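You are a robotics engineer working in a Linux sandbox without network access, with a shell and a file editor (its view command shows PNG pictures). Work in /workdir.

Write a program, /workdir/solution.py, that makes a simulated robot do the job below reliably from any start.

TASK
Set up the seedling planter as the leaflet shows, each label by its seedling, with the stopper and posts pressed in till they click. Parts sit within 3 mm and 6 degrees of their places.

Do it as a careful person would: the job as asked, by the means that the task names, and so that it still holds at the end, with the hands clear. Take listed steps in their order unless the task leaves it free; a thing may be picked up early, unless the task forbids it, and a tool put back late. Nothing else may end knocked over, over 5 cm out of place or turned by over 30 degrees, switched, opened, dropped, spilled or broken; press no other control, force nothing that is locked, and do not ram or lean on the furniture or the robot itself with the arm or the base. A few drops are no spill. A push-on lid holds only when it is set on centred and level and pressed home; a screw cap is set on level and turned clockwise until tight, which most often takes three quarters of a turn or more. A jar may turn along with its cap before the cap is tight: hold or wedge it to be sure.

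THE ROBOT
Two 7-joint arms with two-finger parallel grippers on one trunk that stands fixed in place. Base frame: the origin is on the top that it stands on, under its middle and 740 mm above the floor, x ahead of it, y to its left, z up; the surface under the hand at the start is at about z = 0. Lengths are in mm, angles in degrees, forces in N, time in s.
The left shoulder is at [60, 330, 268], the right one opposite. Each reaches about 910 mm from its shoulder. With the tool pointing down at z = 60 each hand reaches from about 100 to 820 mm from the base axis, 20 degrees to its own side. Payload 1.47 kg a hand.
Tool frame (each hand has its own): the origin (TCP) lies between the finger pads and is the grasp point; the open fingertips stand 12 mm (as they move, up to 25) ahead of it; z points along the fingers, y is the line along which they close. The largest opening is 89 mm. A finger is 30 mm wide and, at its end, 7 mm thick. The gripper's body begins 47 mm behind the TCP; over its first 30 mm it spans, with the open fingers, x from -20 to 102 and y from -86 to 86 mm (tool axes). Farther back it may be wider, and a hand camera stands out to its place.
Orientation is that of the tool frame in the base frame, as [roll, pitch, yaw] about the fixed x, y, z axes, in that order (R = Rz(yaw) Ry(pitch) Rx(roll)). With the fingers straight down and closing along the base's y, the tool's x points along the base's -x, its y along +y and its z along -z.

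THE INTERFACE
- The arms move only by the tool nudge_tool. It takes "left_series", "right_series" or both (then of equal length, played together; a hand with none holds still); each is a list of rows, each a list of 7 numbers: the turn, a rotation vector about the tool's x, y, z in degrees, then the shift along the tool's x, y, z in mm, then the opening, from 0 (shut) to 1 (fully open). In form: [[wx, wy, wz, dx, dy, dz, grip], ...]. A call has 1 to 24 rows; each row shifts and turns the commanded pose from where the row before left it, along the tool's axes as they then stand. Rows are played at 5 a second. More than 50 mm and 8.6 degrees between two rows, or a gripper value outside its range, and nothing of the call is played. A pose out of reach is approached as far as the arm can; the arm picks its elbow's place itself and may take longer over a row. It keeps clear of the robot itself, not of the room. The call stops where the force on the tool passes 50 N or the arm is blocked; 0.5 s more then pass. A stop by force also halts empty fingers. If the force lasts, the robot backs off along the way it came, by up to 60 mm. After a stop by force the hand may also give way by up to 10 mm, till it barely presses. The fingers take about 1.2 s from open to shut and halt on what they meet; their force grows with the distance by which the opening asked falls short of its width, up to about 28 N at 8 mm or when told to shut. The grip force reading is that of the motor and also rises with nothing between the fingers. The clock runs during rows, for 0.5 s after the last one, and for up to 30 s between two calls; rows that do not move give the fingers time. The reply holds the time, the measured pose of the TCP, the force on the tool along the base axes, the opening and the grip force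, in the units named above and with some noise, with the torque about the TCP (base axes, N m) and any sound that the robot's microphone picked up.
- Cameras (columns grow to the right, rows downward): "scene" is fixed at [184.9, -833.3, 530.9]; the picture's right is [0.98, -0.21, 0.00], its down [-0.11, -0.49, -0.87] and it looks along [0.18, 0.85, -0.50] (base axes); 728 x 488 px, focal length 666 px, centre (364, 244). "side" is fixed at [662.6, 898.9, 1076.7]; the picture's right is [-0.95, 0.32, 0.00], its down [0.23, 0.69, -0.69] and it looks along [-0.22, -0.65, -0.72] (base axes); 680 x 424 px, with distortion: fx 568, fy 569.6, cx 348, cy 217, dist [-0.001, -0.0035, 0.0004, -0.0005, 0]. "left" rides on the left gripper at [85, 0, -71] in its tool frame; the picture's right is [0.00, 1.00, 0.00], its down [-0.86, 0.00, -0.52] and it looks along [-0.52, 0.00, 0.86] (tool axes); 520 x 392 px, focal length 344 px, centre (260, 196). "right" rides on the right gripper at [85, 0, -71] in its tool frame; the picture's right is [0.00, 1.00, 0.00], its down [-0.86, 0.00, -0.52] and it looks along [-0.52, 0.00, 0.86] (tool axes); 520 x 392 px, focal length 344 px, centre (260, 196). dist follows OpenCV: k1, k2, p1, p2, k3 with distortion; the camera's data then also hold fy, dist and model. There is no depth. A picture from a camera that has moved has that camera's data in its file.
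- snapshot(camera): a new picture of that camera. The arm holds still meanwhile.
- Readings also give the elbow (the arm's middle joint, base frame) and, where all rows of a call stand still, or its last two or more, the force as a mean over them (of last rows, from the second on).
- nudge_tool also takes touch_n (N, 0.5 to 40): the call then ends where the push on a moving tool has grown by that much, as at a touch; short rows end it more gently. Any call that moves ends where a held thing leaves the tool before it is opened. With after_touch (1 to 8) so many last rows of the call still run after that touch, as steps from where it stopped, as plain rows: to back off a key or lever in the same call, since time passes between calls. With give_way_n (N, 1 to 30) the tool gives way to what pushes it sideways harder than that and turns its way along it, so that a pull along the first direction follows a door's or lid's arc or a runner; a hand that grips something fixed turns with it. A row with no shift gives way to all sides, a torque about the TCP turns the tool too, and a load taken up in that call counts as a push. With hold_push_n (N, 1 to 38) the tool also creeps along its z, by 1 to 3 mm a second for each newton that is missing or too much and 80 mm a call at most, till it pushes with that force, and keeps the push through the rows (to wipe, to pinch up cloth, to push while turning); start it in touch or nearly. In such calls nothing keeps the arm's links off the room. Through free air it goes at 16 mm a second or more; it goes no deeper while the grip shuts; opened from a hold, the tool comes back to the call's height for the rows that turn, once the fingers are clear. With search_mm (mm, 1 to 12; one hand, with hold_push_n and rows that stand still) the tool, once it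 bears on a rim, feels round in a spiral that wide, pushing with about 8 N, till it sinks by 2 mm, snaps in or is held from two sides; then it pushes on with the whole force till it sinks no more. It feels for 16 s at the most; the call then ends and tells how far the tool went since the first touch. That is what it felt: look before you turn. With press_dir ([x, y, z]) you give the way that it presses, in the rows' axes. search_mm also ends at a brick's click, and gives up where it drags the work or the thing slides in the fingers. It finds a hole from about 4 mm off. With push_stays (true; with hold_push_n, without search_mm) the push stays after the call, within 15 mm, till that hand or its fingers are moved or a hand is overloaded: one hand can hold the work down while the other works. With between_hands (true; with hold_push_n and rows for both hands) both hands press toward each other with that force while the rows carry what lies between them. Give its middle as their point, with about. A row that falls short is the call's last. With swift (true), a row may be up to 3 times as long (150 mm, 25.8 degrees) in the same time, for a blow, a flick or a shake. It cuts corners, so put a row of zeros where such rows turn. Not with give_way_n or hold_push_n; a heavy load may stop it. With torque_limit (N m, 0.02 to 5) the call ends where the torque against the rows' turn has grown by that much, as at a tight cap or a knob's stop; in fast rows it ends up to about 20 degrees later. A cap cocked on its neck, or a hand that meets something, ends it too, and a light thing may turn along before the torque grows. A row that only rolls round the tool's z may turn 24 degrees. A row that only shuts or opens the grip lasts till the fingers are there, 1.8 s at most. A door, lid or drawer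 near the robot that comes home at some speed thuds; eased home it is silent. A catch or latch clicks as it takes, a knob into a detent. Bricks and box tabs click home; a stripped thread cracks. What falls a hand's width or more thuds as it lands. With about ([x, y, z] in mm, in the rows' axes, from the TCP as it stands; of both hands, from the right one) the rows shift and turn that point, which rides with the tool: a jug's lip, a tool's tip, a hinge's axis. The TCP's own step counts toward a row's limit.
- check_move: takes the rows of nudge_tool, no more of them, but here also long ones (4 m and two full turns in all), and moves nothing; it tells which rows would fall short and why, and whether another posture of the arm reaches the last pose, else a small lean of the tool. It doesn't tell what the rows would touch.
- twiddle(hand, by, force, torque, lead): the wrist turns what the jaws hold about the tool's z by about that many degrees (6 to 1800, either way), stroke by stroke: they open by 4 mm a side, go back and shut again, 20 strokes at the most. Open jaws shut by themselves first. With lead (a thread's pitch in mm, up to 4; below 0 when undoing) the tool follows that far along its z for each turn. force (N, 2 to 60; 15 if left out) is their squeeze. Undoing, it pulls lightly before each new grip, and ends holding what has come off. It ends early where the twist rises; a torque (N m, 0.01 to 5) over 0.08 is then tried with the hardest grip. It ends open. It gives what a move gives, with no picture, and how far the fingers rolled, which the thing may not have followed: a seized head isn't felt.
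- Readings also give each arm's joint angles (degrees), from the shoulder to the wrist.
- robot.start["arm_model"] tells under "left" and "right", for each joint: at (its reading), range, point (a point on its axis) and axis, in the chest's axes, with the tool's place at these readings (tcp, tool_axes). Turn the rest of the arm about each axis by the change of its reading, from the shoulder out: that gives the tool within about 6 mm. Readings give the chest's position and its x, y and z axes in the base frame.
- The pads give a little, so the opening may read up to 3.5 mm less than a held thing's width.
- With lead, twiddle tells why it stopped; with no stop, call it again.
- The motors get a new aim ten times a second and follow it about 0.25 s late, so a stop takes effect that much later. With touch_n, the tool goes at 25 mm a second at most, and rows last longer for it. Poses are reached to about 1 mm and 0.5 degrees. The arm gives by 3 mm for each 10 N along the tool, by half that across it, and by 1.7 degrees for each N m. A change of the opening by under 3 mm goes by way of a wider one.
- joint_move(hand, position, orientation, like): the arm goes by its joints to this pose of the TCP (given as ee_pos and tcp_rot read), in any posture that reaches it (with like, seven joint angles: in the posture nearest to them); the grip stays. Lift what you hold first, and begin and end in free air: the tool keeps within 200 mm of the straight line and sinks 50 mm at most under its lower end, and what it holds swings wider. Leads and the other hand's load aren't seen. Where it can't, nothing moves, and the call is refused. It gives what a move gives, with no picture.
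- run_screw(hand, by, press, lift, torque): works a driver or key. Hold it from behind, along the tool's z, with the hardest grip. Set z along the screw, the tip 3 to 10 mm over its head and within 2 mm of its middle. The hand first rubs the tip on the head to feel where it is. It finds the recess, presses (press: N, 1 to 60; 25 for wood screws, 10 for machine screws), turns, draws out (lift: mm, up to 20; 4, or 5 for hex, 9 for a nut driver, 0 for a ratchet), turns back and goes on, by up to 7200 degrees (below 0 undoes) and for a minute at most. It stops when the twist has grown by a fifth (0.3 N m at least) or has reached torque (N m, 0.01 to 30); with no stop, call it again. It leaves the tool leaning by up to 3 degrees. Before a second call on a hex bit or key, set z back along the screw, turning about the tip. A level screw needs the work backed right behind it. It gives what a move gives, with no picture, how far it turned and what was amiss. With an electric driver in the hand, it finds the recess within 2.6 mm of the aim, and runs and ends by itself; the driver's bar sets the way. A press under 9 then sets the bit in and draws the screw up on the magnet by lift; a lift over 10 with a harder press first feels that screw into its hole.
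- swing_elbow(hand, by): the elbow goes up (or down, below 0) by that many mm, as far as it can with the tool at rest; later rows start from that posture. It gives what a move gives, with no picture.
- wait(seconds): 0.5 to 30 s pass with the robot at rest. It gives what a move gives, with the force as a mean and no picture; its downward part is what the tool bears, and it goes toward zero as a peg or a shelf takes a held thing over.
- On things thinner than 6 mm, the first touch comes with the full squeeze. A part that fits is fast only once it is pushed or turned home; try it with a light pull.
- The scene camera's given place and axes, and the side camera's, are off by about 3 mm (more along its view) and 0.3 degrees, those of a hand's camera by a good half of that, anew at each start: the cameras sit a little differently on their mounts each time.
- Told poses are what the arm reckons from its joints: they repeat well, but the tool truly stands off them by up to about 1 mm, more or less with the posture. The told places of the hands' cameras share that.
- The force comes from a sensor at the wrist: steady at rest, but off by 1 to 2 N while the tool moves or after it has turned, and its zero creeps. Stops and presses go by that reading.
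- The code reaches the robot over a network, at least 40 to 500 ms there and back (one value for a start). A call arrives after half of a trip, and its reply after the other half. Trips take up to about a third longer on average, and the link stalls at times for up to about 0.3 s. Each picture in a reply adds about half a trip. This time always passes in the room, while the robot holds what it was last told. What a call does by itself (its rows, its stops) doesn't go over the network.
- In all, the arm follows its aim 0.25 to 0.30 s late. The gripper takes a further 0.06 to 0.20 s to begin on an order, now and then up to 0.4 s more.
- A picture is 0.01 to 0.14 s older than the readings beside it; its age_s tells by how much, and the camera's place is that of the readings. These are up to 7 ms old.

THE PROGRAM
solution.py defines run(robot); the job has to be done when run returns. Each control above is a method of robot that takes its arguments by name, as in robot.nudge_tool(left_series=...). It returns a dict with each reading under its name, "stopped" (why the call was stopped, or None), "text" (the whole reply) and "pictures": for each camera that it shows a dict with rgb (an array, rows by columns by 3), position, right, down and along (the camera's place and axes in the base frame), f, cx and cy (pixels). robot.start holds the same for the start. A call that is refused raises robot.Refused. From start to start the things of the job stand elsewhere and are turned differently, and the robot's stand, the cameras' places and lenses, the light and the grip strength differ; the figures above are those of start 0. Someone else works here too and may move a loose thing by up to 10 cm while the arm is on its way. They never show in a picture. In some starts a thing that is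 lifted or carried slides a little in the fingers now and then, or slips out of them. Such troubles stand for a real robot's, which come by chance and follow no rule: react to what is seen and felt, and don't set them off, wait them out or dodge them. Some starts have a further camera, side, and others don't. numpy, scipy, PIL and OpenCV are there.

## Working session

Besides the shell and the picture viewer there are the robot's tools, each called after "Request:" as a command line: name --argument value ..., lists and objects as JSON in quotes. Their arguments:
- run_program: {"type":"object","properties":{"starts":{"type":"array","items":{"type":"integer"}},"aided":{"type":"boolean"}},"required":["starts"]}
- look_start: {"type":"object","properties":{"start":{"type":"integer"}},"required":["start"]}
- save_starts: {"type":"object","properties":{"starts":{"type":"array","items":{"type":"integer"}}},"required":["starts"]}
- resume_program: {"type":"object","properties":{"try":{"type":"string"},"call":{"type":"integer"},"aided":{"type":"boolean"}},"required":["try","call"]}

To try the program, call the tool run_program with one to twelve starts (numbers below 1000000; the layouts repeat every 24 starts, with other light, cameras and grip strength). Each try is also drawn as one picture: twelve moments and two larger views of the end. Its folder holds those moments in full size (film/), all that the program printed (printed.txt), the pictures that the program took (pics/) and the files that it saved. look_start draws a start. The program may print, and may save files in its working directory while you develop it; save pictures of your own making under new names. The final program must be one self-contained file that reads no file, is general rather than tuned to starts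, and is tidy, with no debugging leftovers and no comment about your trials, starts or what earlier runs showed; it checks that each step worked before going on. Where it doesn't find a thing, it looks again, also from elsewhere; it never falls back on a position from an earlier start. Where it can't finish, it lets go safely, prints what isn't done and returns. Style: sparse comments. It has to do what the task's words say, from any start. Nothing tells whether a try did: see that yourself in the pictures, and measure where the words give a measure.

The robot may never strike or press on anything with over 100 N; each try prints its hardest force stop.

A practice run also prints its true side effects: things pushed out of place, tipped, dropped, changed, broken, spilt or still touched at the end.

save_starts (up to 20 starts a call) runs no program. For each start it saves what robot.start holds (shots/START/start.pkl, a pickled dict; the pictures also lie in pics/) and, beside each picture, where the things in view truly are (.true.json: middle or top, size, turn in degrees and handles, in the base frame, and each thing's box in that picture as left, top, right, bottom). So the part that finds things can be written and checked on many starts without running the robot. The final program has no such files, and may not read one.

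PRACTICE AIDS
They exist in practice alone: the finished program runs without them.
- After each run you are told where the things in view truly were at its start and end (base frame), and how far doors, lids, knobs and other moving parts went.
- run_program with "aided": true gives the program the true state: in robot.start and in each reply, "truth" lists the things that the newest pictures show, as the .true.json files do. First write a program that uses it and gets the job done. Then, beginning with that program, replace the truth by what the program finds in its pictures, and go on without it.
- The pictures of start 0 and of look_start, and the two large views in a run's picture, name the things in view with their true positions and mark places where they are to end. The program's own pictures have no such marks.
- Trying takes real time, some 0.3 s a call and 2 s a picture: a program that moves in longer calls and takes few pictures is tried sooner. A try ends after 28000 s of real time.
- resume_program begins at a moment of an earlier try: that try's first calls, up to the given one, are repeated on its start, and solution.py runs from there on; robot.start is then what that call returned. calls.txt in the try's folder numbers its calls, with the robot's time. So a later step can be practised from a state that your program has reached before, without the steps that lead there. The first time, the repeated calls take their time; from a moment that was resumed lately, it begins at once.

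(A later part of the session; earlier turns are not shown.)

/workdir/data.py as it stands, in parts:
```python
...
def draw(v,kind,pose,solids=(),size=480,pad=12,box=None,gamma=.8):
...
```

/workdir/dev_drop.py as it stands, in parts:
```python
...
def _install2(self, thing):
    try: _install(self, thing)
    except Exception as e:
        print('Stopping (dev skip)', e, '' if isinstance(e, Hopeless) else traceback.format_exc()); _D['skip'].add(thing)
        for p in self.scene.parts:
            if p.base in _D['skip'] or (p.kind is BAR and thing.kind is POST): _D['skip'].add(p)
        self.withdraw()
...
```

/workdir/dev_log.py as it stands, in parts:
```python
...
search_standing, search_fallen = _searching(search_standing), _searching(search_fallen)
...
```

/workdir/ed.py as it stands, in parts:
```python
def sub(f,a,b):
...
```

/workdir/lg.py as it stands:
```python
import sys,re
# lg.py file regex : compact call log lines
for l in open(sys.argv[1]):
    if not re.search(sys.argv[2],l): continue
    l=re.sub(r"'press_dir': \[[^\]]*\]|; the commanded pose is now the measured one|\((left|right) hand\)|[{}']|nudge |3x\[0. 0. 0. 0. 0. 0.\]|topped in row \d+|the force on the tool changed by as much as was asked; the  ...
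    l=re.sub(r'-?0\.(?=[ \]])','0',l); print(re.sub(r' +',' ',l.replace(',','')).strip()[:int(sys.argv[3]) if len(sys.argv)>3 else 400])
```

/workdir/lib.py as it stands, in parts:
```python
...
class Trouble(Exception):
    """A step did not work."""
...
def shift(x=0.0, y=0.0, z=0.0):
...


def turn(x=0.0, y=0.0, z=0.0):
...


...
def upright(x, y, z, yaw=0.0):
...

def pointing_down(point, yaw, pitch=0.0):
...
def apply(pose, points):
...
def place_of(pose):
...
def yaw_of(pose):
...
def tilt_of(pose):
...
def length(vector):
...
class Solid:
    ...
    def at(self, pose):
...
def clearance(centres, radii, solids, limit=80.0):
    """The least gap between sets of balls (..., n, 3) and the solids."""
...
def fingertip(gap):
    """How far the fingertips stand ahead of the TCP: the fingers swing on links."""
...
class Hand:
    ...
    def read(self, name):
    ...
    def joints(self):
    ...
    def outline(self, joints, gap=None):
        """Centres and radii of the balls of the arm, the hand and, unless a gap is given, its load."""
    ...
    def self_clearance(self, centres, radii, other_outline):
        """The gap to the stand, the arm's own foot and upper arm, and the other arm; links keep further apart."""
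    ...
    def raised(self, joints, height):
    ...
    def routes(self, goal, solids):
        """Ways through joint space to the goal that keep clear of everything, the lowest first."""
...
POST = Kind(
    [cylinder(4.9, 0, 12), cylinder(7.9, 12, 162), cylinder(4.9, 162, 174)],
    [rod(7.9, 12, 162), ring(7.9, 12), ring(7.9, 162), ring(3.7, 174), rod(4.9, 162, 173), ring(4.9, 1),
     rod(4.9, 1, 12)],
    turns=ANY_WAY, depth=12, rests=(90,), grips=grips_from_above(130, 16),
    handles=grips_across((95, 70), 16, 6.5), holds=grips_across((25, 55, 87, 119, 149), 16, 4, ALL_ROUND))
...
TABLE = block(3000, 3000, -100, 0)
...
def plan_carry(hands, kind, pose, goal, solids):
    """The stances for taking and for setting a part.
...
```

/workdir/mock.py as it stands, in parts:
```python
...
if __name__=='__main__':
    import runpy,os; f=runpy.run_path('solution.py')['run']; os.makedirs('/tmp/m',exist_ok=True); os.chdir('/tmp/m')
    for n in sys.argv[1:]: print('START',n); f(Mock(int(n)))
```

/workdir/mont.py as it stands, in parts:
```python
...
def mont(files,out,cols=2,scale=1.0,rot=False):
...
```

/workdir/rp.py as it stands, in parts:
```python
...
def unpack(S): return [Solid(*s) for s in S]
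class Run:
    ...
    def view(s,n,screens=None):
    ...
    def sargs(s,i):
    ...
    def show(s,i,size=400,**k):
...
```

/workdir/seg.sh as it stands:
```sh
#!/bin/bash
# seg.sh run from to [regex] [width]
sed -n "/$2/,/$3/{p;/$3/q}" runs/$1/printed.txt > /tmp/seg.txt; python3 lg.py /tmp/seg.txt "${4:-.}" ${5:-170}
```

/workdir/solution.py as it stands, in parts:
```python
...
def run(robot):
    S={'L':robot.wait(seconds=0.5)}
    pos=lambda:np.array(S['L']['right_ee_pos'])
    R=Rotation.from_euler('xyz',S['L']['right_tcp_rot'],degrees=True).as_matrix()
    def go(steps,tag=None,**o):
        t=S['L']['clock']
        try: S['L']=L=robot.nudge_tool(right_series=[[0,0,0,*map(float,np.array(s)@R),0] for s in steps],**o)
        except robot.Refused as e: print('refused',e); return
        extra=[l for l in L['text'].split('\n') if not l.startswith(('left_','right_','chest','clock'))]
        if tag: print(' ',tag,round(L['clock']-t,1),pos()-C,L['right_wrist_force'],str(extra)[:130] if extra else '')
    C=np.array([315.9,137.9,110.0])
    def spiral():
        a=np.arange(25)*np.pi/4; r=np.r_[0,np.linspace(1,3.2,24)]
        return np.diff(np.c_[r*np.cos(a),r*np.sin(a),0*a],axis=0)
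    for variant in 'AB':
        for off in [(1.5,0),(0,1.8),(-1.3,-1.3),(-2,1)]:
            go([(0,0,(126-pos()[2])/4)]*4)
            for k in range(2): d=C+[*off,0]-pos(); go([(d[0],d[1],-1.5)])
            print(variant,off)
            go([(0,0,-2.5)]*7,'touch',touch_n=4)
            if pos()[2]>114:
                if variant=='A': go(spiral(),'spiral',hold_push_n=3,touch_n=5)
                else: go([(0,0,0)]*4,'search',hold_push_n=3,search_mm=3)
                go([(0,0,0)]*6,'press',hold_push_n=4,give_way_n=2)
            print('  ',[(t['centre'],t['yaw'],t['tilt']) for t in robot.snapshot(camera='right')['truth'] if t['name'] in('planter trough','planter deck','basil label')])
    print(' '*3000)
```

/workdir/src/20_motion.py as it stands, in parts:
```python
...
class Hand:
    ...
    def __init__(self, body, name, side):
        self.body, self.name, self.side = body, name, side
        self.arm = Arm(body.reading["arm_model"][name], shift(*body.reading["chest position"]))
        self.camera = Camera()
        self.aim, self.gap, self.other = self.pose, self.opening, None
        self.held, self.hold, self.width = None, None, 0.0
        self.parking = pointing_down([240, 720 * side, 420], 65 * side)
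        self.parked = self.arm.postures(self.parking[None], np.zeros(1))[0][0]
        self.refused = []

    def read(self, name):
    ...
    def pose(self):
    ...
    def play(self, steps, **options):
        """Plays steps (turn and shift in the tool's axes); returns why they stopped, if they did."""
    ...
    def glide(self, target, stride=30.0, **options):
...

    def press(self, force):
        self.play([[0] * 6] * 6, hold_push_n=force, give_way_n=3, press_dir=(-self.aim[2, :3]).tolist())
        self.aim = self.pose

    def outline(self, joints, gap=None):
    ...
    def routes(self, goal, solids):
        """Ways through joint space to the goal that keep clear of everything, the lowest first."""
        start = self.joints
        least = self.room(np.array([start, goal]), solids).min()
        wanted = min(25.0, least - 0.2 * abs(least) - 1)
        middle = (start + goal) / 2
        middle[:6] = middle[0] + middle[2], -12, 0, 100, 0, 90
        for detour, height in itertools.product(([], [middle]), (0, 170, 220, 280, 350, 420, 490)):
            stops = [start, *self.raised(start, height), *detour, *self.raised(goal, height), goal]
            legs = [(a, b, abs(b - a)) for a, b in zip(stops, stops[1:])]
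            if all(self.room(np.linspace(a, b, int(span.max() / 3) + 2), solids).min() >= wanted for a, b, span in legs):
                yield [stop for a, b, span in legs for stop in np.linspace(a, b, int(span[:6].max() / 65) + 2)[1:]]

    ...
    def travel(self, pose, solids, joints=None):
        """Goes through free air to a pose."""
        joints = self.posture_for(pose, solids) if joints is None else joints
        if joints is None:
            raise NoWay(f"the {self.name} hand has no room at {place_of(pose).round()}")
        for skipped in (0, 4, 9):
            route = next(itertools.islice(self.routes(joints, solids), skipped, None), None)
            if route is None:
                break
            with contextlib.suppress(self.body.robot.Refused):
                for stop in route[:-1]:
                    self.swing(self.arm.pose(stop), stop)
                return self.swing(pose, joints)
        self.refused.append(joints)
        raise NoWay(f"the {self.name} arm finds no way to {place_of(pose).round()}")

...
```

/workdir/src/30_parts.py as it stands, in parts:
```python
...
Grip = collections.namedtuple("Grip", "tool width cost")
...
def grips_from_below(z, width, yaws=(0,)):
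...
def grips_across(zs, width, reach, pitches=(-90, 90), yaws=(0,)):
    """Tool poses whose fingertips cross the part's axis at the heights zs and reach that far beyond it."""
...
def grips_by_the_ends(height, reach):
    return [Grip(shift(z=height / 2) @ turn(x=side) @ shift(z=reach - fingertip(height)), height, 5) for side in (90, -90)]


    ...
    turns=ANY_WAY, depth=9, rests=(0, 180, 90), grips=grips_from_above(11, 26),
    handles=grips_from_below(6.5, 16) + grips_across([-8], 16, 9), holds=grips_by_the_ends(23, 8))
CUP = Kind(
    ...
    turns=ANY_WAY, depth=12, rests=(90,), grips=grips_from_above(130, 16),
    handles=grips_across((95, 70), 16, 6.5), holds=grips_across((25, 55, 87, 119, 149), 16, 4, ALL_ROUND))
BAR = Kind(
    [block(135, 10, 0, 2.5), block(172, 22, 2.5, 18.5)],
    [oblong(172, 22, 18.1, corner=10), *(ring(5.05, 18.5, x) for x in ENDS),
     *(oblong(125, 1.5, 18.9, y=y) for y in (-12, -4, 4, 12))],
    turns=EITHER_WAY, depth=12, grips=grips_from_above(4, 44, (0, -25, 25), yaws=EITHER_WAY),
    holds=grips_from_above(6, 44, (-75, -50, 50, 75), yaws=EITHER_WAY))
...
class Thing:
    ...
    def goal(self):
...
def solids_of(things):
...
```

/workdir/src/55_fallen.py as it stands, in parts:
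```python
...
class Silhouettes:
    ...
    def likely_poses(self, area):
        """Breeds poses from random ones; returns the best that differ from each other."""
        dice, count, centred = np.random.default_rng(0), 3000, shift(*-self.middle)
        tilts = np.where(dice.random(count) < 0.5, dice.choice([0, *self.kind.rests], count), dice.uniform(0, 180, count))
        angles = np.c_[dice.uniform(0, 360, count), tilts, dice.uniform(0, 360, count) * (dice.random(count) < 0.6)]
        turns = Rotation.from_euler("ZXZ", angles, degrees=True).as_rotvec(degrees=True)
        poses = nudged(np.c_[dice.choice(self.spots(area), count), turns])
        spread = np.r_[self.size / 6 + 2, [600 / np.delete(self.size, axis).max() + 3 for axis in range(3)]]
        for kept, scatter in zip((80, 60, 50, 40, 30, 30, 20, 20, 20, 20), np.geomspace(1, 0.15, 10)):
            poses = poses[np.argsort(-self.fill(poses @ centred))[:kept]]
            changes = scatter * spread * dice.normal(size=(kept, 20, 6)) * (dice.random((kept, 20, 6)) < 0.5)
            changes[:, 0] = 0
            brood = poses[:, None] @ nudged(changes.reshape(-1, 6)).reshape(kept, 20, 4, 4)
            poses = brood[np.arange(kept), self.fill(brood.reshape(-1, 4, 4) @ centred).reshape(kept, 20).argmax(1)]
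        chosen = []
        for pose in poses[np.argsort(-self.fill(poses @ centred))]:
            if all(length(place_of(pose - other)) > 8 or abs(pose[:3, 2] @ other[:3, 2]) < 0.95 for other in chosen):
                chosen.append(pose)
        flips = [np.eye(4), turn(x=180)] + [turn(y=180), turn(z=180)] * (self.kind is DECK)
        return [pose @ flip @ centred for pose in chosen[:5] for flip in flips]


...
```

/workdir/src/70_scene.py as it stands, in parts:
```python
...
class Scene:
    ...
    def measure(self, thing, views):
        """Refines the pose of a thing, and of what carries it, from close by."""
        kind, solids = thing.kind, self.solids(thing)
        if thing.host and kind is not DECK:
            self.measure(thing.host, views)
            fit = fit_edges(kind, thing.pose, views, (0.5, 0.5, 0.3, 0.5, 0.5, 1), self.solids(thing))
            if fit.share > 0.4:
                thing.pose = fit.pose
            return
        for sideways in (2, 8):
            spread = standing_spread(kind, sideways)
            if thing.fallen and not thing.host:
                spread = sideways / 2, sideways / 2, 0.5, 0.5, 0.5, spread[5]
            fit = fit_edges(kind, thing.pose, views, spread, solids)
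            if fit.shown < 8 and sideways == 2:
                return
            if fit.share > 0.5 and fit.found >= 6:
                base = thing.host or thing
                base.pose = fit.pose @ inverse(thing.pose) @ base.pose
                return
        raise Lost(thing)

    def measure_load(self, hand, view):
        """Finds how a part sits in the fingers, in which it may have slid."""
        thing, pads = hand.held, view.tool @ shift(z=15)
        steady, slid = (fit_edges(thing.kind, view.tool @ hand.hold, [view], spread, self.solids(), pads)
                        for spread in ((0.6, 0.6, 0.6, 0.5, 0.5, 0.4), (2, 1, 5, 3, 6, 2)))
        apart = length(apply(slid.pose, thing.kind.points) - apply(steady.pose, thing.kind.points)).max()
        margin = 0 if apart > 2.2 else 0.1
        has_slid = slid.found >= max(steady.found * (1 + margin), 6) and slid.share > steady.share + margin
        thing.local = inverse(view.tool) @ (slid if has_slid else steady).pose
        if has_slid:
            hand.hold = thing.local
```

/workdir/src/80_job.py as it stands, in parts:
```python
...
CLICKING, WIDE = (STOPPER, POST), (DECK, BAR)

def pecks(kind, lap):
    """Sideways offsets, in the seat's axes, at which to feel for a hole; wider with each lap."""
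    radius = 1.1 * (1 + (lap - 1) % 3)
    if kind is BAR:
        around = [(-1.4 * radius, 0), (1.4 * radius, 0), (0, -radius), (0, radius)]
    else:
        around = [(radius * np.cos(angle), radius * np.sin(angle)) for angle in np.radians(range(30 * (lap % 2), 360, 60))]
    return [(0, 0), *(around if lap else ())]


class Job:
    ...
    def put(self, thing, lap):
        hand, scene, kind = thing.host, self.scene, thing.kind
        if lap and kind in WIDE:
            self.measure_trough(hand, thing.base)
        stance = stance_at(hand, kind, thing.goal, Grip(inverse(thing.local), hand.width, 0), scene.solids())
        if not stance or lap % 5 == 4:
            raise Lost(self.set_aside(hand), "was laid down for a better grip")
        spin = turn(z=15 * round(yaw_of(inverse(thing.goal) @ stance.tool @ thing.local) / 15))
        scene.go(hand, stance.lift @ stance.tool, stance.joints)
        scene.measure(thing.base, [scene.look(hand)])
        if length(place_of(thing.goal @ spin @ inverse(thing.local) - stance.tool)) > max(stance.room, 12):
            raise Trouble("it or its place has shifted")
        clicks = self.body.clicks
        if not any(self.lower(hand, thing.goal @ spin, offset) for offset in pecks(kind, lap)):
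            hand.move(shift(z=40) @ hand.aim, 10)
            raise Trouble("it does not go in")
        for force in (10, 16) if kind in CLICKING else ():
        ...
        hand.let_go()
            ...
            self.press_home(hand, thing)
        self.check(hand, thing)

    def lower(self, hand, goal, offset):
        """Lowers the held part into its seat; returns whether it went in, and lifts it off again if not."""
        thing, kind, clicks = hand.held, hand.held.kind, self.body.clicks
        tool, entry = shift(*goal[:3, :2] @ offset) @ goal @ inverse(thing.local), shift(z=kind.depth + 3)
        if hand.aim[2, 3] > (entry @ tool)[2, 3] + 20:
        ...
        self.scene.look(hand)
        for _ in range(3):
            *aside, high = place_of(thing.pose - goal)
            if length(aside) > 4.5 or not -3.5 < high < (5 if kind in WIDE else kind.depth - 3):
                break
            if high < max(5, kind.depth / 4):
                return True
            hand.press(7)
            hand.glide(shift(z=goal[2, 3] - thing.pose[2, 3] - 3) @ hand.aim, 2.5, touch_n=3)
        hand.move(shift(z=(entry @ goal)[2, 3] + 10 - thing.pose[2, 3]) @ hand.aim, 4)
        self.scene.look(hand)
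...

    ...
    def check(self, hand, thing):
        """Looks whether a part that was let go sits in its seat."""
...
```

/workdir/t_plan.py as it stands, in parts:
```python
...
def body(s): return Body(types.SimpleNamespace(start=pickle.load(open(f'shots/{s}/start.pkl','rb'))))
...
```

```bash
cd /workdir; cat $(ls -d runs/* | tail -1)/printed.txt | cut -c1-220 | grep -v '^ *$'
```

```text
A (1.5, 0)
  touch 1.6 [1.6 0.2 9.6] [0.0, -0.1, 0.1] ["right joints allow a turn about the tool's z of: [210.0, -160.0]", "stopped in row 4 (right hand): the force on the tool changed
  spiral 1.4 [2.1 1.  9.8] [-0.2, -0.7, 0.7] ["right joints allow a turn about the tool's z of: [210.0, -160.0]", "stopped in row 4 (right hand): the force on the tool changed
  press 2.1 [2.  0.8 9.7] [-0.3, -0.2, 3.1] ["right joints allow a turn about the tool's z of: [210.0, -160.0]"]
   [([345.0, 38.0, 38.0], -95.0, 0), ([346.0, 39.0, 69.0], -95.0, 0), ([317.0, 139.0, 97.0], -94.0, 0)]
A (0, 1.8)
  touch 1.4 [ 0.3  1.3 10. ] [0.2, -0.2, 0.5] ["right joints allow a turn about the tool's z of: [210.0, -160.0]", "stopped in row 3 (right hand): the force on the tool changed
  spiral 1.4 [ 0.4  1.5 10. ] [-0.1, -0.4, 0.7] ["right joints allow a turn about the tool's z of: [210.0, -160.0]", "stopped in row 3 (right hand): the force on the tool changed
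  press 2.0 [0.5 1.4 9.9] [-0.8, -2.1, 4.1] ["right joints allow a turn about the tool's z of: [210.0, -160.0]"]
   [([345.0, 38.0, 38.0], -95.0, 0), ([346.0, 39.0, 69.0], -95.0, 0), ([315.0, 140.0, 97.0], -94.0, 1)]
A (-1.3, -1.3)
  touch 1.5 [-0.2 -1.2 10.1] [0.1, 0.1, 0.6] ["right joints allow a turn about the tool's z of: [210.0, -160.0]", "stopped in row 3 (right hand): the force on the tool changed
  spiral 5.2 [-1.4 -2.1  0.1] [0.6, -0.1, 0.5] ["right joints allow a turn about the tool's z of: [210.0, -160.0]", "stopped in row 22 (right hand): the force on the tool change
  press 2.1 [-1.2 -1.6  0.1] [-0.4, -2.1, 3.9] ["right joints allow a turn about the tool's z of: [210.0, -160.0]"]
   [([345.0, 38.0, 38.0], -94.0, 0), ([344.0, 37.0, 69.0], -94.0, 0), ([314.0, 137.0, 88.0], -94.0, 0)]
A (-2, 1)
  touch 1.3 [-1.9  0.4 11.1] [-0.3, 0.1, 0.4] ["right joints allow a turn about the tool's z of: [210.0, -160.0]", "stopped in row 2 (right hand): the force on the tool changed
  spiral 4.5 [-0.6  0.8  7.2] [-0.4, -0.6, -0.1] ["right joints allow a turn about the tool's z of: [210.0, -160.0]", "stopped in row 19 (right hand): the force on the tool change
  press 2.1 [-0.4  0.6  0.1] [-1.8, -3.4, 5.7] ["right joints allow a turn about the tool's z of: [210.0, -190.0]"]
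   [([345.0, 38.0, 38.0], -94.0, 0), ([344.0, 39.0, 69.0], -95.0, 0), ([315.0, 139.0, 88.0], -94.0, 0)]
B (1.5, 0)
  touch 1.3 [ 1.1  0.2 10.4] [-0.7, -0.1, 0.2] ["right joints allow a turn about the tool's z of: [210.0, -160.0]", "stopped in row 2 (right hand): the force on the tool changed
  search 5.5 [0.5 0.4 0.4] [-0.2, 0.1, 0.5] ["right joints allow a turn about the tool's z of: [210.0, -190.0]", 'the right tool went since the first touch: [-0.7, -0.1, -10.
  press 2.2 [0.5 0.3 0.2] [-0.9, -0.2, 3.2] ["right joints allow a turn about the tool's z of: [210.0, -190.0]"]
   [([345.0, 38.0, 38.0], -94.0, 0), ([345.0, 39.0, 69.0], -95.0, 0), ([315.0, 139.0, 88.0], -94.0, 0)]
B (0, 1.8)
  touch 1.3 [ 0.1  1.6 10.6] [0.0, 0.2, 0.1] ["right joints allow a turn about the tool's z of: [210.0, -160.0]", "stopped in row 3 (right hand): the force on the tool changed
  search 6.9 [0.5 0.4 0.2] [0.0, -0.1, 0.4] ["right joints allow a turn about the tool's z of: [210.0, -190.0]", 'the right tool went since the first touch: [0.0, -2.1, -10.9
  press 2.0 [0.6 0.5 0.1] [-0.5, -0.5, 3.2] ["right joints allow a turn about the tool's z of: [210.0, -190.0]"]
   [([345.0, 38.0, 38.0], -94.0, 0), ([345.0, 39.0, 69.0], -95.0, 0), ([315.0, 139.0, 88.0], -94.0, 0)]
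B (-1.3, -1.3)
  touch 2.1 [-0.9 -0.9  0.2] [0.3, -0.1, 0.6] ["right joints allow a turn about the tool's z of: [210.0, -190.0]", "stopped in row 7 (right hand): the force on the tool changed
   [([345.0, 38.0, 38.0], -94.0, 0), ([345.0, 38.0, 69.0], -94.0, 0), ([314.0, 138.0, 88.0], -94.0, 1)]
B (-2, 1)
  touch 1.4 [-1.9  1.  10.4] [0.1, 0.0, 0.0] ["right joints allow a turn about the tool's z of: [210.0, -160.0]", "stopped in row 3 (right hand): the force on the tool changed
  search 7.8 [-0.9 -0.2  0. ] [0.0, -0.3, 1.2] ["right joints allow a turn about the tool's z of: [210.0, -190.0]", 'the right tool went since the first touch: [0.8, -1.4, -10.3
  press 2.0 [-0.7  0.5  0. ] [-0.1, 0.3, 3.0] ["right joints allow a turn about the tool's z of: [210.0, -190.0]"]
   [([345.0, 38.0, 38.0], -94.0, 0), ([344.0, 39.0, 69.0], -95.0, 0), ([314.0, 139.0, 88.0], -94.0, 0)]
```

```bash
cd /workdir && python3 - <<'EOF'
s=open('solution.py').read()
s=s.replace("if not l.startswith(('left_','right_','chest','clock'))]","if not l.startswith(('left','right','chest','clock','stopped in'))]").replace('[:130]','[:330]')
s=s.replace("for variant in 'AB':","for variant in (3,2):").replace("[(1.5,0),(0,1.8),(-1.3,-1.3),(-2,1)]","[(2.8,0),(0,3),(-2.5,-2.2),(-3,1),(2,-2),(1,7)]").replace("hold_push_n=3,search_mm=3","hold_push_n=variant,search_mm=4").replace("                go([(0,0,0)]*6,'press',hold_push_n=4,give_way_n=2)\n","")
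s=s.replace("print('  ',[(t['centre'],t['yaw'],t['tilt'])","print('  ',*['%d %d %d %d %d;'%(*t['centre'],t['yaw'],t['tilt'])").replace("C=np.array([315.9,137.9,110.0])","C=np.array([315.6,138.0,110.0])")
open('solution.py','w').write(s)
EOF
```

```text
(no output)
```

Request:
resume_program --try "013_start0" --call 447 --aided true

```text
start 0: the program ran to its end; ended at 972 s after 73 calls; force stops 0; side effects: planter basil label is still touched; picture: runs/015_start0/film.png
truly, at the start (base frame, mm): planter trough middle [345.0, 38.0, 38.0], turned -95.0 degrees; planter deck middle [492.0, 318.0, 11.0], turned -2.0 degrees; net cup middle [485.0, 48.0, 26.0], turned 75.0 degrees; basil seedling middle [276.0, -304.0, 44.0], turned 119.0 degrees; basil label middle [435.0, -376.0, 26.0], turned -90.0 degrees; net cup middle [198.0, -191.0, 26.0], turned 169.0 degrees; radish seedling middle [362.0, -389.0, 44.0], turned -13.0 degrees; radish label middle [436.0, -216.0, 26.0], turned -90.0 degrees; net cup middle [531.0, -228.0, 26.0], turned 79.0 degrees; squash seedling middle [266.0, -215.0, 44.0], turned -92.0 degrees; squash label middle [435.0, -296.0, 26.0], turned -90.0 degrees; grow light bar middle [191.0, 53.0, 10.0], turned -94.0 degrees; filler stopper middle [254.0, 402.0, 12.0], turned -116.0 degrees; lamp post middle [358.0, 447.0, 95.0], turned -84.0 degrees; lamp post middle [423.0, 454.0, 95.0], turned -84.0 degrees; leaflet middle [689.0, -20.0, 133.0], turned -87.0 degrees
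truly, at the end (base frame, mm): planter trough middle [345.0, 38.0, 38.0], turned -95.0 degrees; planter deck middle [345.0, 37.0, 69.0], turned -95.0 degrees; net cup middle [354.0, -17.0, 54.0], turned 70.0 degrees; basil seedling middle [366.0, 132.0, 76.0], turned 114.0 degrees; basil label middle [316.0, 146.0, 99.0], turned -94.0 degrees; net cup middle [360.0, 58.0, 54.0], turned 148.0 degrees; radish seedling middle [360.0, 58.0, 76.0], turned 81.0 degrees; radish label middle [436.0, -216.0, 26.0], turned -90.0 degrees; net cup middle [366.0, 132.0, 54.0], turned 71.0 degrees; squash seedling middle [354.0, -17.0, 76.0], turned -82.0 degrees; squash label middle [435.0, -296.0, 26.0], turned -90.0 degrees; grow light bar middle [191.0, 53.0, 10.0], turned -94.0 degrees; filler stopper middle [586.0, -126.0, 13.0], turned 174.0 degrees; lamp post middle [358.0, 447.0, 95.0], turned -84.0 degrees; lamp post middle [423.0, 454.0, 95.0], turned -84.0 degrees; post holder middle [358.0, 447.0, 10.0], turned -84.0 degrees
```

```bash
cd /workdir; cat $(ls -d runs/* | tail -1)/printed.txt | cut -c1-400 | grep -v '^ *$' | sed 's/the right tool went since the first touch//'
```

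```text
3 (2.8, 0)
  touch 1.4 [ 2.6  0.7 10.3] [-0.3, -0.5, 0.4] 
  search 10.3 [ 0.5 -0.5  0.1] [0.0, -0.3, 0.6] [': [-2.5, -1.2, -10.4]']
   345 38 38 -95 0; 345 39 69 -95 0; 315 139 88 -94 0;
3 (0, 3)
  touch 1.6 [ 0.7  3.2 10.9] [0.1, 0.1, 0.5] 
  search 7.2 [1.2 0.  0.2] [0.0, 0.2, 0.5] [': [0.4, -3.3, -10.9]']
   345 38 38 -95 0; 345 39 69 -95 0; 316 139 88 -94 0;
3 (-2.5, -2.2)
  touch 1.5 [-2.4 -2.4 11. ] [-0.1, 0.2, 0.2] 
  search 6.9 [ 0.7 -0.8  0.3] [0.0, -0.1, 0.3] [': [2.9, 1.4, -11.0]']
   345 38 38 -95 0; 345 38 69 -95 0; 315 138 88 -94 0;
3 (-3, 1)
  touch 1.5 [-2.1  1.  11.1] [0.0, -0.1, 0.5] 
  search 6.8 [-0.3 -0.7  0. ] [0.2, -0.4, 0.5] [': [1.5, -1.9, -10.9]']
   345 38 38 -95 0; 345 38 69 -94 0; 314 138 88 -94 0;
3 (2, -2)
  touch 1.5 [ 2.  -2.1 11. ] [0.0, -0.2, 0.3] 
  search 6.2 [-0.5 -0.9  0. ] [0.0, -0.4, 0.5] [': [-2.3, 1.7, -10.9]']
   345 38 38 -95 0; 345 38 69 -94 0; 314 138 88 -94 0;
3 (1, 7)
  touch 1.6 [ 1.2  7.7 11.1] [-0.1, 0.2, 0.5] 
  search 17.4 [ 2.8  7.4 11.1] [0.2, 0.9, 2.5] [': [1.2, -0.3, 0.0]']
   345 38 38 -95 0; 345 38 69 -94 0; 317 146 99 -94 0;
2 (2.8, 0)
  touch 1.5 [ 2.3  0.4 11. ] [0.0, -0.1, 0.7] 
  search 7.4 [ 0.6 -1.5 -0.1] [-0.2, -0.2, 0.7] [': [-1.6, -2.0, -11.0]']
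   345 38 38 -95 0; 345 38 69 -95 0; 315 137 88 -94 0;
2 (0, 3)
  touch 1.5 [ 0.7  3.7 11. ] [0.0, -0.1, 0.7] 
  search 11.4 [ 1.3 -6.5 11. ] [0.0, -0.1, 0.2] [': [0.7, -9.1, 0.0]']
   345 38 38 -95 0; 346 37 69 -95 0; 316 132 99 -94 0;
2 (-2.5, -2.2)
  touch 1.5 [-2.3 -2.1 11.2] [0.2, -0.1, 0.8] 
  search 6.9 [-0.1 -2.1 -0.1] [0.2, 0.1, 0.8] [': [2.2, -0.3, -11.0]']
   345 38 38 -95 0; 345 37 69 -94 0; 314 137 88 -94 0;
2 (-3, 1)
  touch 1.6 [-2.5  0.6 11.1] [-0.1, 0.1, 0.7] 
  search 10.3 [ 0.3 -0.2 -0.1] [-0.2, -0.2, 0.8] [': [2.7, -1.1, -11.0]']
   345 38 38 -95 0; 345 39 69 -95 0; 315 139 88 -94 0;
2 (2, -2)
  touch 1.4 [ 1.5 -1.8 10.3] [-0.1, 0.5, 0.4] 
  search 7.4 [ 1.1 -1.9  0.1] [-0.1, -0.2, 1.3] [': [-1.0, -0.2, -10.3]']
   345 38 38 -95 0; 346 37 69 -95 0; 316 137 88 -94 0;
2 (1, 7)
  touch 1.4 [ 0.9  7.1 10.9] [-0.3, 0.1, 0.5] 
  search 17.4 [ 1.2  7.7 11. ] [-0.3, 0.2, 0.8] [': [0.1, 0.4, 0.0]']
   345 38 38 -95 0; 345 37 69 -95 0; 316 146 99 -94 0;
```

```bash
cd /workdir
./seg.sh 013_start14 'SEARCH 184' 'finds no way to . 240' 'joint|Setting|FIT|PLAN|REFUSED' 210 | sed 's/F\[.*o[0-9.]*\/[0-9.]*//' | tail -22; cat t_plan.py | head -30
```

```text
# 988.6 joint l [360.4 500.2 390.7] -> [360.2 500.4 390.7] [-176.5 -1.3 92.4]  [-27. -22. 0 111. -3. 93. 65.]
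# 991.0 joint l [240 720 419.8] -> [240.0 720.2 420.1] [-179.9 -0.2 65.2]  [-62. -7. -2. 93. 0 94. 0]
# 994.6 joint l [382.6 541.3 354.6] -> [382.6 541.6 354.6] [-177.9 -3.5 63.0]  [-29. -19. -2. 116. -4. 82. 33.]
# 996.3 joint l [392.3 337.8 275.6] -> [391.9 338.3 275.5] [-179.9 -8.1 60.0]  [ 2. -32. 1. 139. -7. 69. 65.]
# 1001.5 joint l [300.1 313.1 275.6] -> [300.1 313.8 276.1] [-180.0 -8.2 149.8]  [ 4. -41. 2. 143. -2. 86. 156.]
FIT 192 review STOPPER [107 108 109] 1 [-0.3 1. -0.1] [ 0 0 0] 0.05 4
PLAN 204 POST left c8 g60 w16 r6 t1 None
Setting the post: the left arm finds no way to [351. 341. 141.].
PLAN 205 POST left c10 g23 w16 r12 t31 None
Setting the post: the left arm finds no way to [364. 237. 137.].
PLAN 206 POST right c10 g23 w16 r12 t31 None
# 1022.6 joint l [350.2 498.1 360.7] -> [349.5 498.4 361.4] [-176.0 -0.4 107.2]  [-30 -24. 1. 118. -1. 90 78.]
# 1025.1 joint l [240 720 419.8] -> [239.9 719.9 419.7] [-180.0 0.2 65.2]  [-63. -7. -2. 93. 0 94. 0]
# 1027.5 joint r [ 631.3 -298.5 289.2] -> [631.6 -298.0 289.1] [-162.3 10.9 -64.0]  [-5. 10 2. 99. 20 62. 55.]
# 1029.8 joint r [363.9 237.1 136.5] -> [363.9 237.4 136.2] [-179.9 30.7 -82.7]  [ 59. 26. 0 106. 40 29. 109.]
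FIT 207 measure POST [112] 1.0 [-0.7 0.5 0.2] [-0.1 0 -0.4] 0.73 16
FIT 208 measure POST [113] 1.0 [-0.1 0.2 0 ] [-0.3 0 0.1] 0.45 19
FIT 209 measure POST [113] 4.0 [-0.1 0.4 0.1] [-0.2 0 0 ] 0.43 18
Setting the post: the post is not where it was.
Setting the post: the right arm finds no way to [ 240 -720 420].
from lib import *
exec(open('dev_truth.py').read())
import pickle,tab,time,sys,types
def body(s): return Body(types.SimpleNamespace(start=pickle.load(open(f'shots/{s}/start.pkl','rb'))))
if __name__=='__main__':
 for s in range(int(sys.argv[1]),24,2):
    b=body(s); things=true_things(tab.truth(s)); out=[]; t0=time.time()
    for th,host,seat in true_steps(things):
        sol=[x for t in things if t is not th for x in t.solids()]
        p=plan_carry(b.hands,th.kind,th.pose,host.pose@seat,sol)
        out.append(th.name.split()[-1][:2]+':'+(p[0].hand.name[0]+(p[1].hand.name[0] if p[0].hand is not p[1].hand else '')+f"{p[0].cost+p[1].cost:.0f}"+(f"/{p[1].grip.cost:.0f}" if p[1].grip.cost else '') if p[1] else 'NONE'))
        th.host=host; th.local=seat
    print(s,' '.join(out),round(time.time()-t0),flush=True)
```

```bash
cd /workdir && cat > /tmp/a.py <<'EOF'
from rp import *
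from t_plan import body
R=Run('013_start14'); b=body(14); r,l=b.hands
S=[TABLE.at(shift(z=90))]+unpack(R.fits[206]['solids'])
b.reading['left_joint angles']=[-63,-7,-2,93,0,94,0]; b.reading['right_joint angles']=r.parked
def parts(h,J):
    c,rad=h.outline(J)
    return np.array([clearance(c[...,3:,:],rad[3:],S[:1]),clearance(c[...,3:,:],rad[3:],S[1:]),h.self_clearance(c,rad,h.other.outline(h.other.joints))+10]).round()
for i in (204,205):
    F=R.fits[i]; t,_=plan_carry(b.hands,POST,F['pose'],F['goal'],unpack(F['solids'])); print(t.hand.name,t.joints.round(),parts(t.hand,t.joints)); print(len(list(t.hand.routes(t.joints,S))))
    up=t.hand.raised(t.joints,280); print(up and parts(t.hand,np.linspace(t.joints,up[0],6)))
    t.hand.refused.append(t.joints)
mont(R.show(208,450)+R.show(185,450),'v/a.png',3)
EOF
./py /tmp/a.py; ./seg.sh 013_start14 'FIT 209' 'finds no way to . 240' . 150
```

```text
left [ -2. -29.   0. 159.  -1.  50. -84.] [39. 33. 90.]
0
[[39. 65. 80. 80. 80. 80.]
 [33. 12.  7. 17. 40. 67.]
 [90. 90. 90. 90. 90. 90.]]
left [ 33.  -6.   0. 141. -25.  68. -36.] [29. 19. 90.]
0
[[29. 56. 80. 80. 80. 80.]
 [19. 11.  1.  2. -4. -5.]
 [90. 90. 90. 90. 90. 90.]]
FIT 209 measure POST [113] 4.0 [-0.1 0.4 0.1] [-0.2 0 0 ] 0.43 18
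Setting the post: the post is not where it was.
# 1037.7 r 4x[ 0 0 0 -15.4 0 -25.8] g32 -> [363.0 237.3 111.4] [179.7 31.0 -83.4] F[-0.1 -0.4 0.0] T[0.05 -0.02 -0.02] o32.0/0.1
# 1039.3 r 4x[ 0 0 0 -15.4 0 -25.8] g32 -> [362.7 237.0 141.4] [179.7 31.0 -83.5] F[0.3 -0.1 -0.1] T[0.02 0.05 0.01] o32.0/0.1
# 1041.0 l 1x[0 0 0 0 0 0] g89 -> [239.9 719.8 419.6] [-179.9 0.1 65.2] F[0.2 -0.2 0.1] T[0.04 0.01 0.0] o88.9/0.1
Setting the post: the right arm finds no way to [ 240 -720 420].
```

View /workdir/v/a.png

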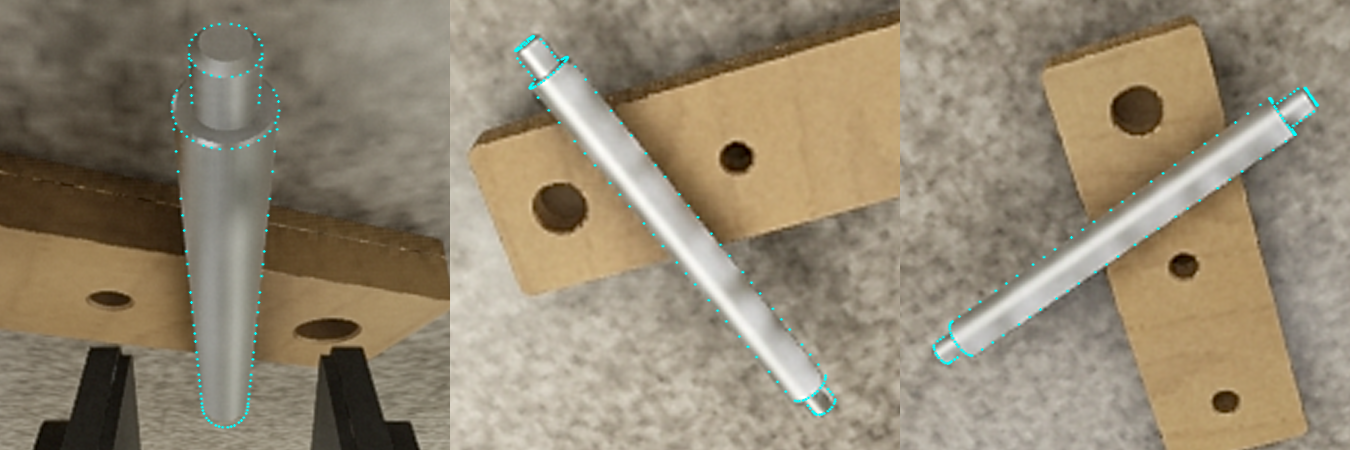

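```bash
cd /workdir && cat > /tmp/e.py <<'EOF'
from ed import sub
M,P,F,S,J='src/20_motion.py','src/30_parts.py','src/55_fallen.py','src/70_scene.py','src/80_job.py'
sub(M,"pointing_down([240, 720 * side, 420], 65 * side)","pointing_down([70, 720 * side, 440], 88 * side)")
sub(M,"        self.refused = []\n","        self.refused, self.way_back = [], []\n")
sub(M,'''    def press(self, force):
        self.play([[0] * 6] * 6, hold_push_n=force, give_way_n=3, press_dir=(-self.aim[2, :3]).tolist())
        self.aim = self.pose
''','''    def press(self, force, **manner):
        self.play([[0] * 6] * 6, hold_push_n=force, press_dir=(-self.aim[2, :3]).tolist(), **manner or {"give_way_n": 3})
        self.aim = self.pose
''')
sub(M,"itertools.product(([], [middle]), (0,","itertools.product(([], [middle], self.way_back), (0,")
sub(M,'''                break
            with contextlib.suppress(self.body.robot.Refused):
''','''                break
            self.way_back = [*route[::-1], self.joints]
            with contextlib.suppress(self.body.robot.Refused):
''')
sub(P,'''    return [Grip(shift(z=height / 2) @ turn(x=side) @ shift(z=reach - fingertip(height)), height, 5) for side in (90, -90)]''',
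'''    return [Grip(shift(z=height / 2) @ turn(x=side) @ shift(x, 0, reach - fingertip(height)), height, 5 + abs(x))
            for side in (90, -90) for x in (0, -10, 10)]''')
sub(P,"handles=grips_across((95, 70), 16, 6.5), holds=","handles=grips_across((95, 70), 16, 6.5) + grips_from_below(44, 16),\n    holds=")
sub(P,"holds=grips_by_the_ends(23, 8)","holds=grips_by_the_ends(23, 6)")
sub(F,'''        return [pose @ flip @ centred for pose in chosen[:5] for flip in flips]''','''        poses = [pose @ flip for pose in chosen[:5] for flip in flips]
        if np.ptp(self.size) < 5:
            poses += [upright(*place_of(chosen[0]), yaw) @ turn(x=tilt)
                      for tilt in self.kind.rests for yaw in range(0, 360, 20 if tilt % 180 else 360)]
        return [pose @ centred for pose in poses]''')
sub(S,"            if fit.share > 0.5 and fit.found >= 6:","            if fit.share > (0.35 if kind is POST else 0.5) and fit.found >= 6:")
sub(S,'''        thing, pads = hand.held, view.tool @ shift(z=15)
''','''        thing, pads = hand.held, view.tool @ shift(z=15)
        askew = 0.5 + 0.6 * np.degrees(np.arcsin(abs(2 * hand.hold[1, 2] * length(hand.hold[1, :2])) / 2))
''')
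sub(S,"(2, 1, 5, 3, 6, 2)))","(2, 0.6, 5, askew, 6, 0.4)))")
sub(J,'''def pecks(kind, lap):
    """Sideways offsets, in the seat's axes, at which to feel for a hole; wider with each lap."""
    radius = 1.1 * (1 + (lap - 1) % 3)
    if kind is BAR:
        around = [(-1.4 * radius, 0), (1.4 * radius, 0), (0, -radius), (0, radius)]
    else:
        around = [(radius * np.cos(angle), radius * np.sin(angle)) for angle in np.radians(range(30 * (lap % 2), 360, 60))]
    return [(0, 0), *(around if lap else ())]
''','''def pecks(kind, lap):
    """Sideways offsets, in the seat's axes, at which to try a wide part; wider with each lap."""
    radius = 1.1 * (1 + (lap - 1) % 3)
    around = [(-1.4 * radius, 0), (1.4 * radius, 0), (0, -radius), (0, radius)]
    return [(0, 0), *(around if lap and kind in WIDE else ())]
''')
sub(J,"        if not stance or lap % 5 == 4:","        if not stance or lap % 4 == 3:")
sub(J,'''            if length(aside) > 4.5 or not -3.5 < high < (5 if kind in WIDE else kind.depth - 3):
                break
            if high < max(5, kind.depth / 4):
                return True
            hand.press(7)
            hand.glide(shift(z=goal[2, 3] - thing.pose[2, 3] - 3) @ hand.aim, 2.5, touch_n=3)
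''','''            if length(aside) > 6 or not -3.5 < high < (5 if kind in WIDE else kind.depth + 4):
                break
            if high < max(5, kind.depth / 4):
                return True
            if attempt:
                attempt()
                hand.glide(shift(z=goal[2, 3] - thing.pose[2, 3] - 3) @ hand.aim, 2.5, touch_n=3)
''')
sub(J,'''        for _ in range(3):
            *aside''','''        for attempt in (lambda: hand.press(3, search_mm=4), lambda: hand.press(7), None):
            *aside''')
sub(J,'''        self.check(hand, thing)

''','''        self.check(hand, thing)
        if kind is POST and thing.fallen and self.body.clicks == clicks:
            thing.host, thing.local = None, thing.goal @ shift(z=kind.height) @ turn(x=180)
            raise Trouble("it does not click this way up")

''')
sub('dev_drop.py',"_D['skip'].add(thing)\n","_D['skip'].add(thing)\n        if 'cannot be found' in str(e): thing.host, thing.local = None, shift(3000)\n")
EOF
./py /tmp/e.py && ./build.sh dev_log.py && cat > t_fall.py <<'EOF'
from rp import *
import sys
# t_fall.py run [numbers]: re-runs logged fallen searches, prints against truth
R=Run(sys.argv[1]); ims=[]
for i in map(int,sys.argv[2:]) if sys.argv[2:] else [i for i,F in enumerate(R.fits) if F['who']=='search_fallen']:
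    a=R.sargs(i); t=time.time(); s,p=search_fallen(*a); k=a[0].kind
    print(i,R.fits[i]['name'],round(s,2),apply(p,k.middle).round(1),round(yaw_of(p)),round(tilt_of(p)),'%.0fs'%(time.time()-t),*{str((t['centre'],t['yaw'],t['tilt'])) for v in a[1] for t in v.truth or () if t['name'].endswith(R.fits[i]['name'])})
    ims+=[draw(v,k,p,solids_of(a[3]),300) for v in (a[1]*3)[:3]]
mont(ims,'v/a.png',3)
EOF
./py t_fall.py 013_start0 27 28 49 50 139 525 & (./py t_plan.py 0 | cut -c1-150); wait
```

```text
27 stopper 1.62 [ 587.1 -126.3   14.3] -95 90 4s ([586.0, -126.0, 13.0], 174.0, 90)
28 stopper 1.57 [ 587.2 -126.7   13.8] -94 93 4s ([586.0, -126.0, 13.0], 174.0, 90)
49 stopper 1.56 [ 587.5 -127.    14.2] -95 90 4s ([586.0, -126.0, 13.0], 174.0, 90)
50 stopper 1.66 [ 587.5 -126.8   13.5] -95 91 4s ([586.0, -126.0, 13.0], 174.0, 90)
139 stopper 1.63 [ 587.2 -126.7   13.6] -95 91 4s ([586.0, -126.0, 13.0], 174.0, 90)
525 stopper 1.71 [ 587.3 -126.7   14.1] -95 91 4s ([586.0, -126.0, 13.0], 174.0, 90)
0 de:l8 st:l21/8 cu:l10 cu:r22/8 cu:r11 se:r12 se:r8 se:r10 la:r11 la:r11 la:r11 po:l8 po:l6 ba:r8 8
2 de:l25 st:lr17 cu:l10 cu:r14 cu:r24/8 se:r10 se:r9 se:l8 la:r13 la:r11 la:r11 po:l7 po:l7 ba:l10 10
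4 de:l20/8 st:l16 cu:l12 cu:r10 cu:r33/15 se:l9 se:r9 se:l8 la:r13 la:r12 la:r11 po:l7 po:l6 ba:l10 7
6 de:l14 st:l11 cu:l21/8 cu:r30/8 cu:l15 se:r13 se:r11 se:l7 la:r12 la:r11 la:r11 po:l9 po:l7 ba:r9 9
8 de:l22 st:l12 cu:r13 cu:r10 cu:r34/15 se:r8 se:r7 se:r18/8 la:r12 la:r12 la:r12 po:l9 po:l7 ba:l45/16 10
10 de:l8 st:l11 cu:r18 cu:r10 cu:r16 se:r10 se:r11 se:r8 la:r12 la:r12 la:r12 po:l10 po:l7 ba:r16 7
12 de:l9 st:l10 cu:l21 cu:l19 cu:l12 se:l8 se:r10 se:l8 la:l15 la:r13 la:r11 po:l7 po:l6 ba:l22/8 10
14 de:l20/8 st:lr12 cu:l11 cu:r11 cu:r25/8 se:r8 se:r8 se:r11 la:r12 la:r12 la:r12 po:l11 po:l6 ba:r47/16 10
16 de:l13 st:l10 cu:l12 cu:l11 cu:r13 se:l8 se:r9 se:r8 la:l15 la:l13 la:r11 po:l8 po:l7 ba:l40/8 8
18 de:l16 st:l25/8 cu:r10 cu:r15 cu:r11 se:r13 se:r10 se:r8 la:r12 la:r12 la:r12 po:l10 po:l6 ba:l7 8
20 de:l13 st:l11 cu:l17 cu:r16 cu:r24/8 se:l9 se:l9 se:l9 la:l18 la:l17 la:r13 po:l7 po:l7 ba:l11 9
22 de:l10 st:l34/15 cu:r10 cu:r15 cu:r22/8 se:r11 se:r8 se:r9 la:r12 la:r12 la:r12 po:l11 po:l6 ba:r13 8
```

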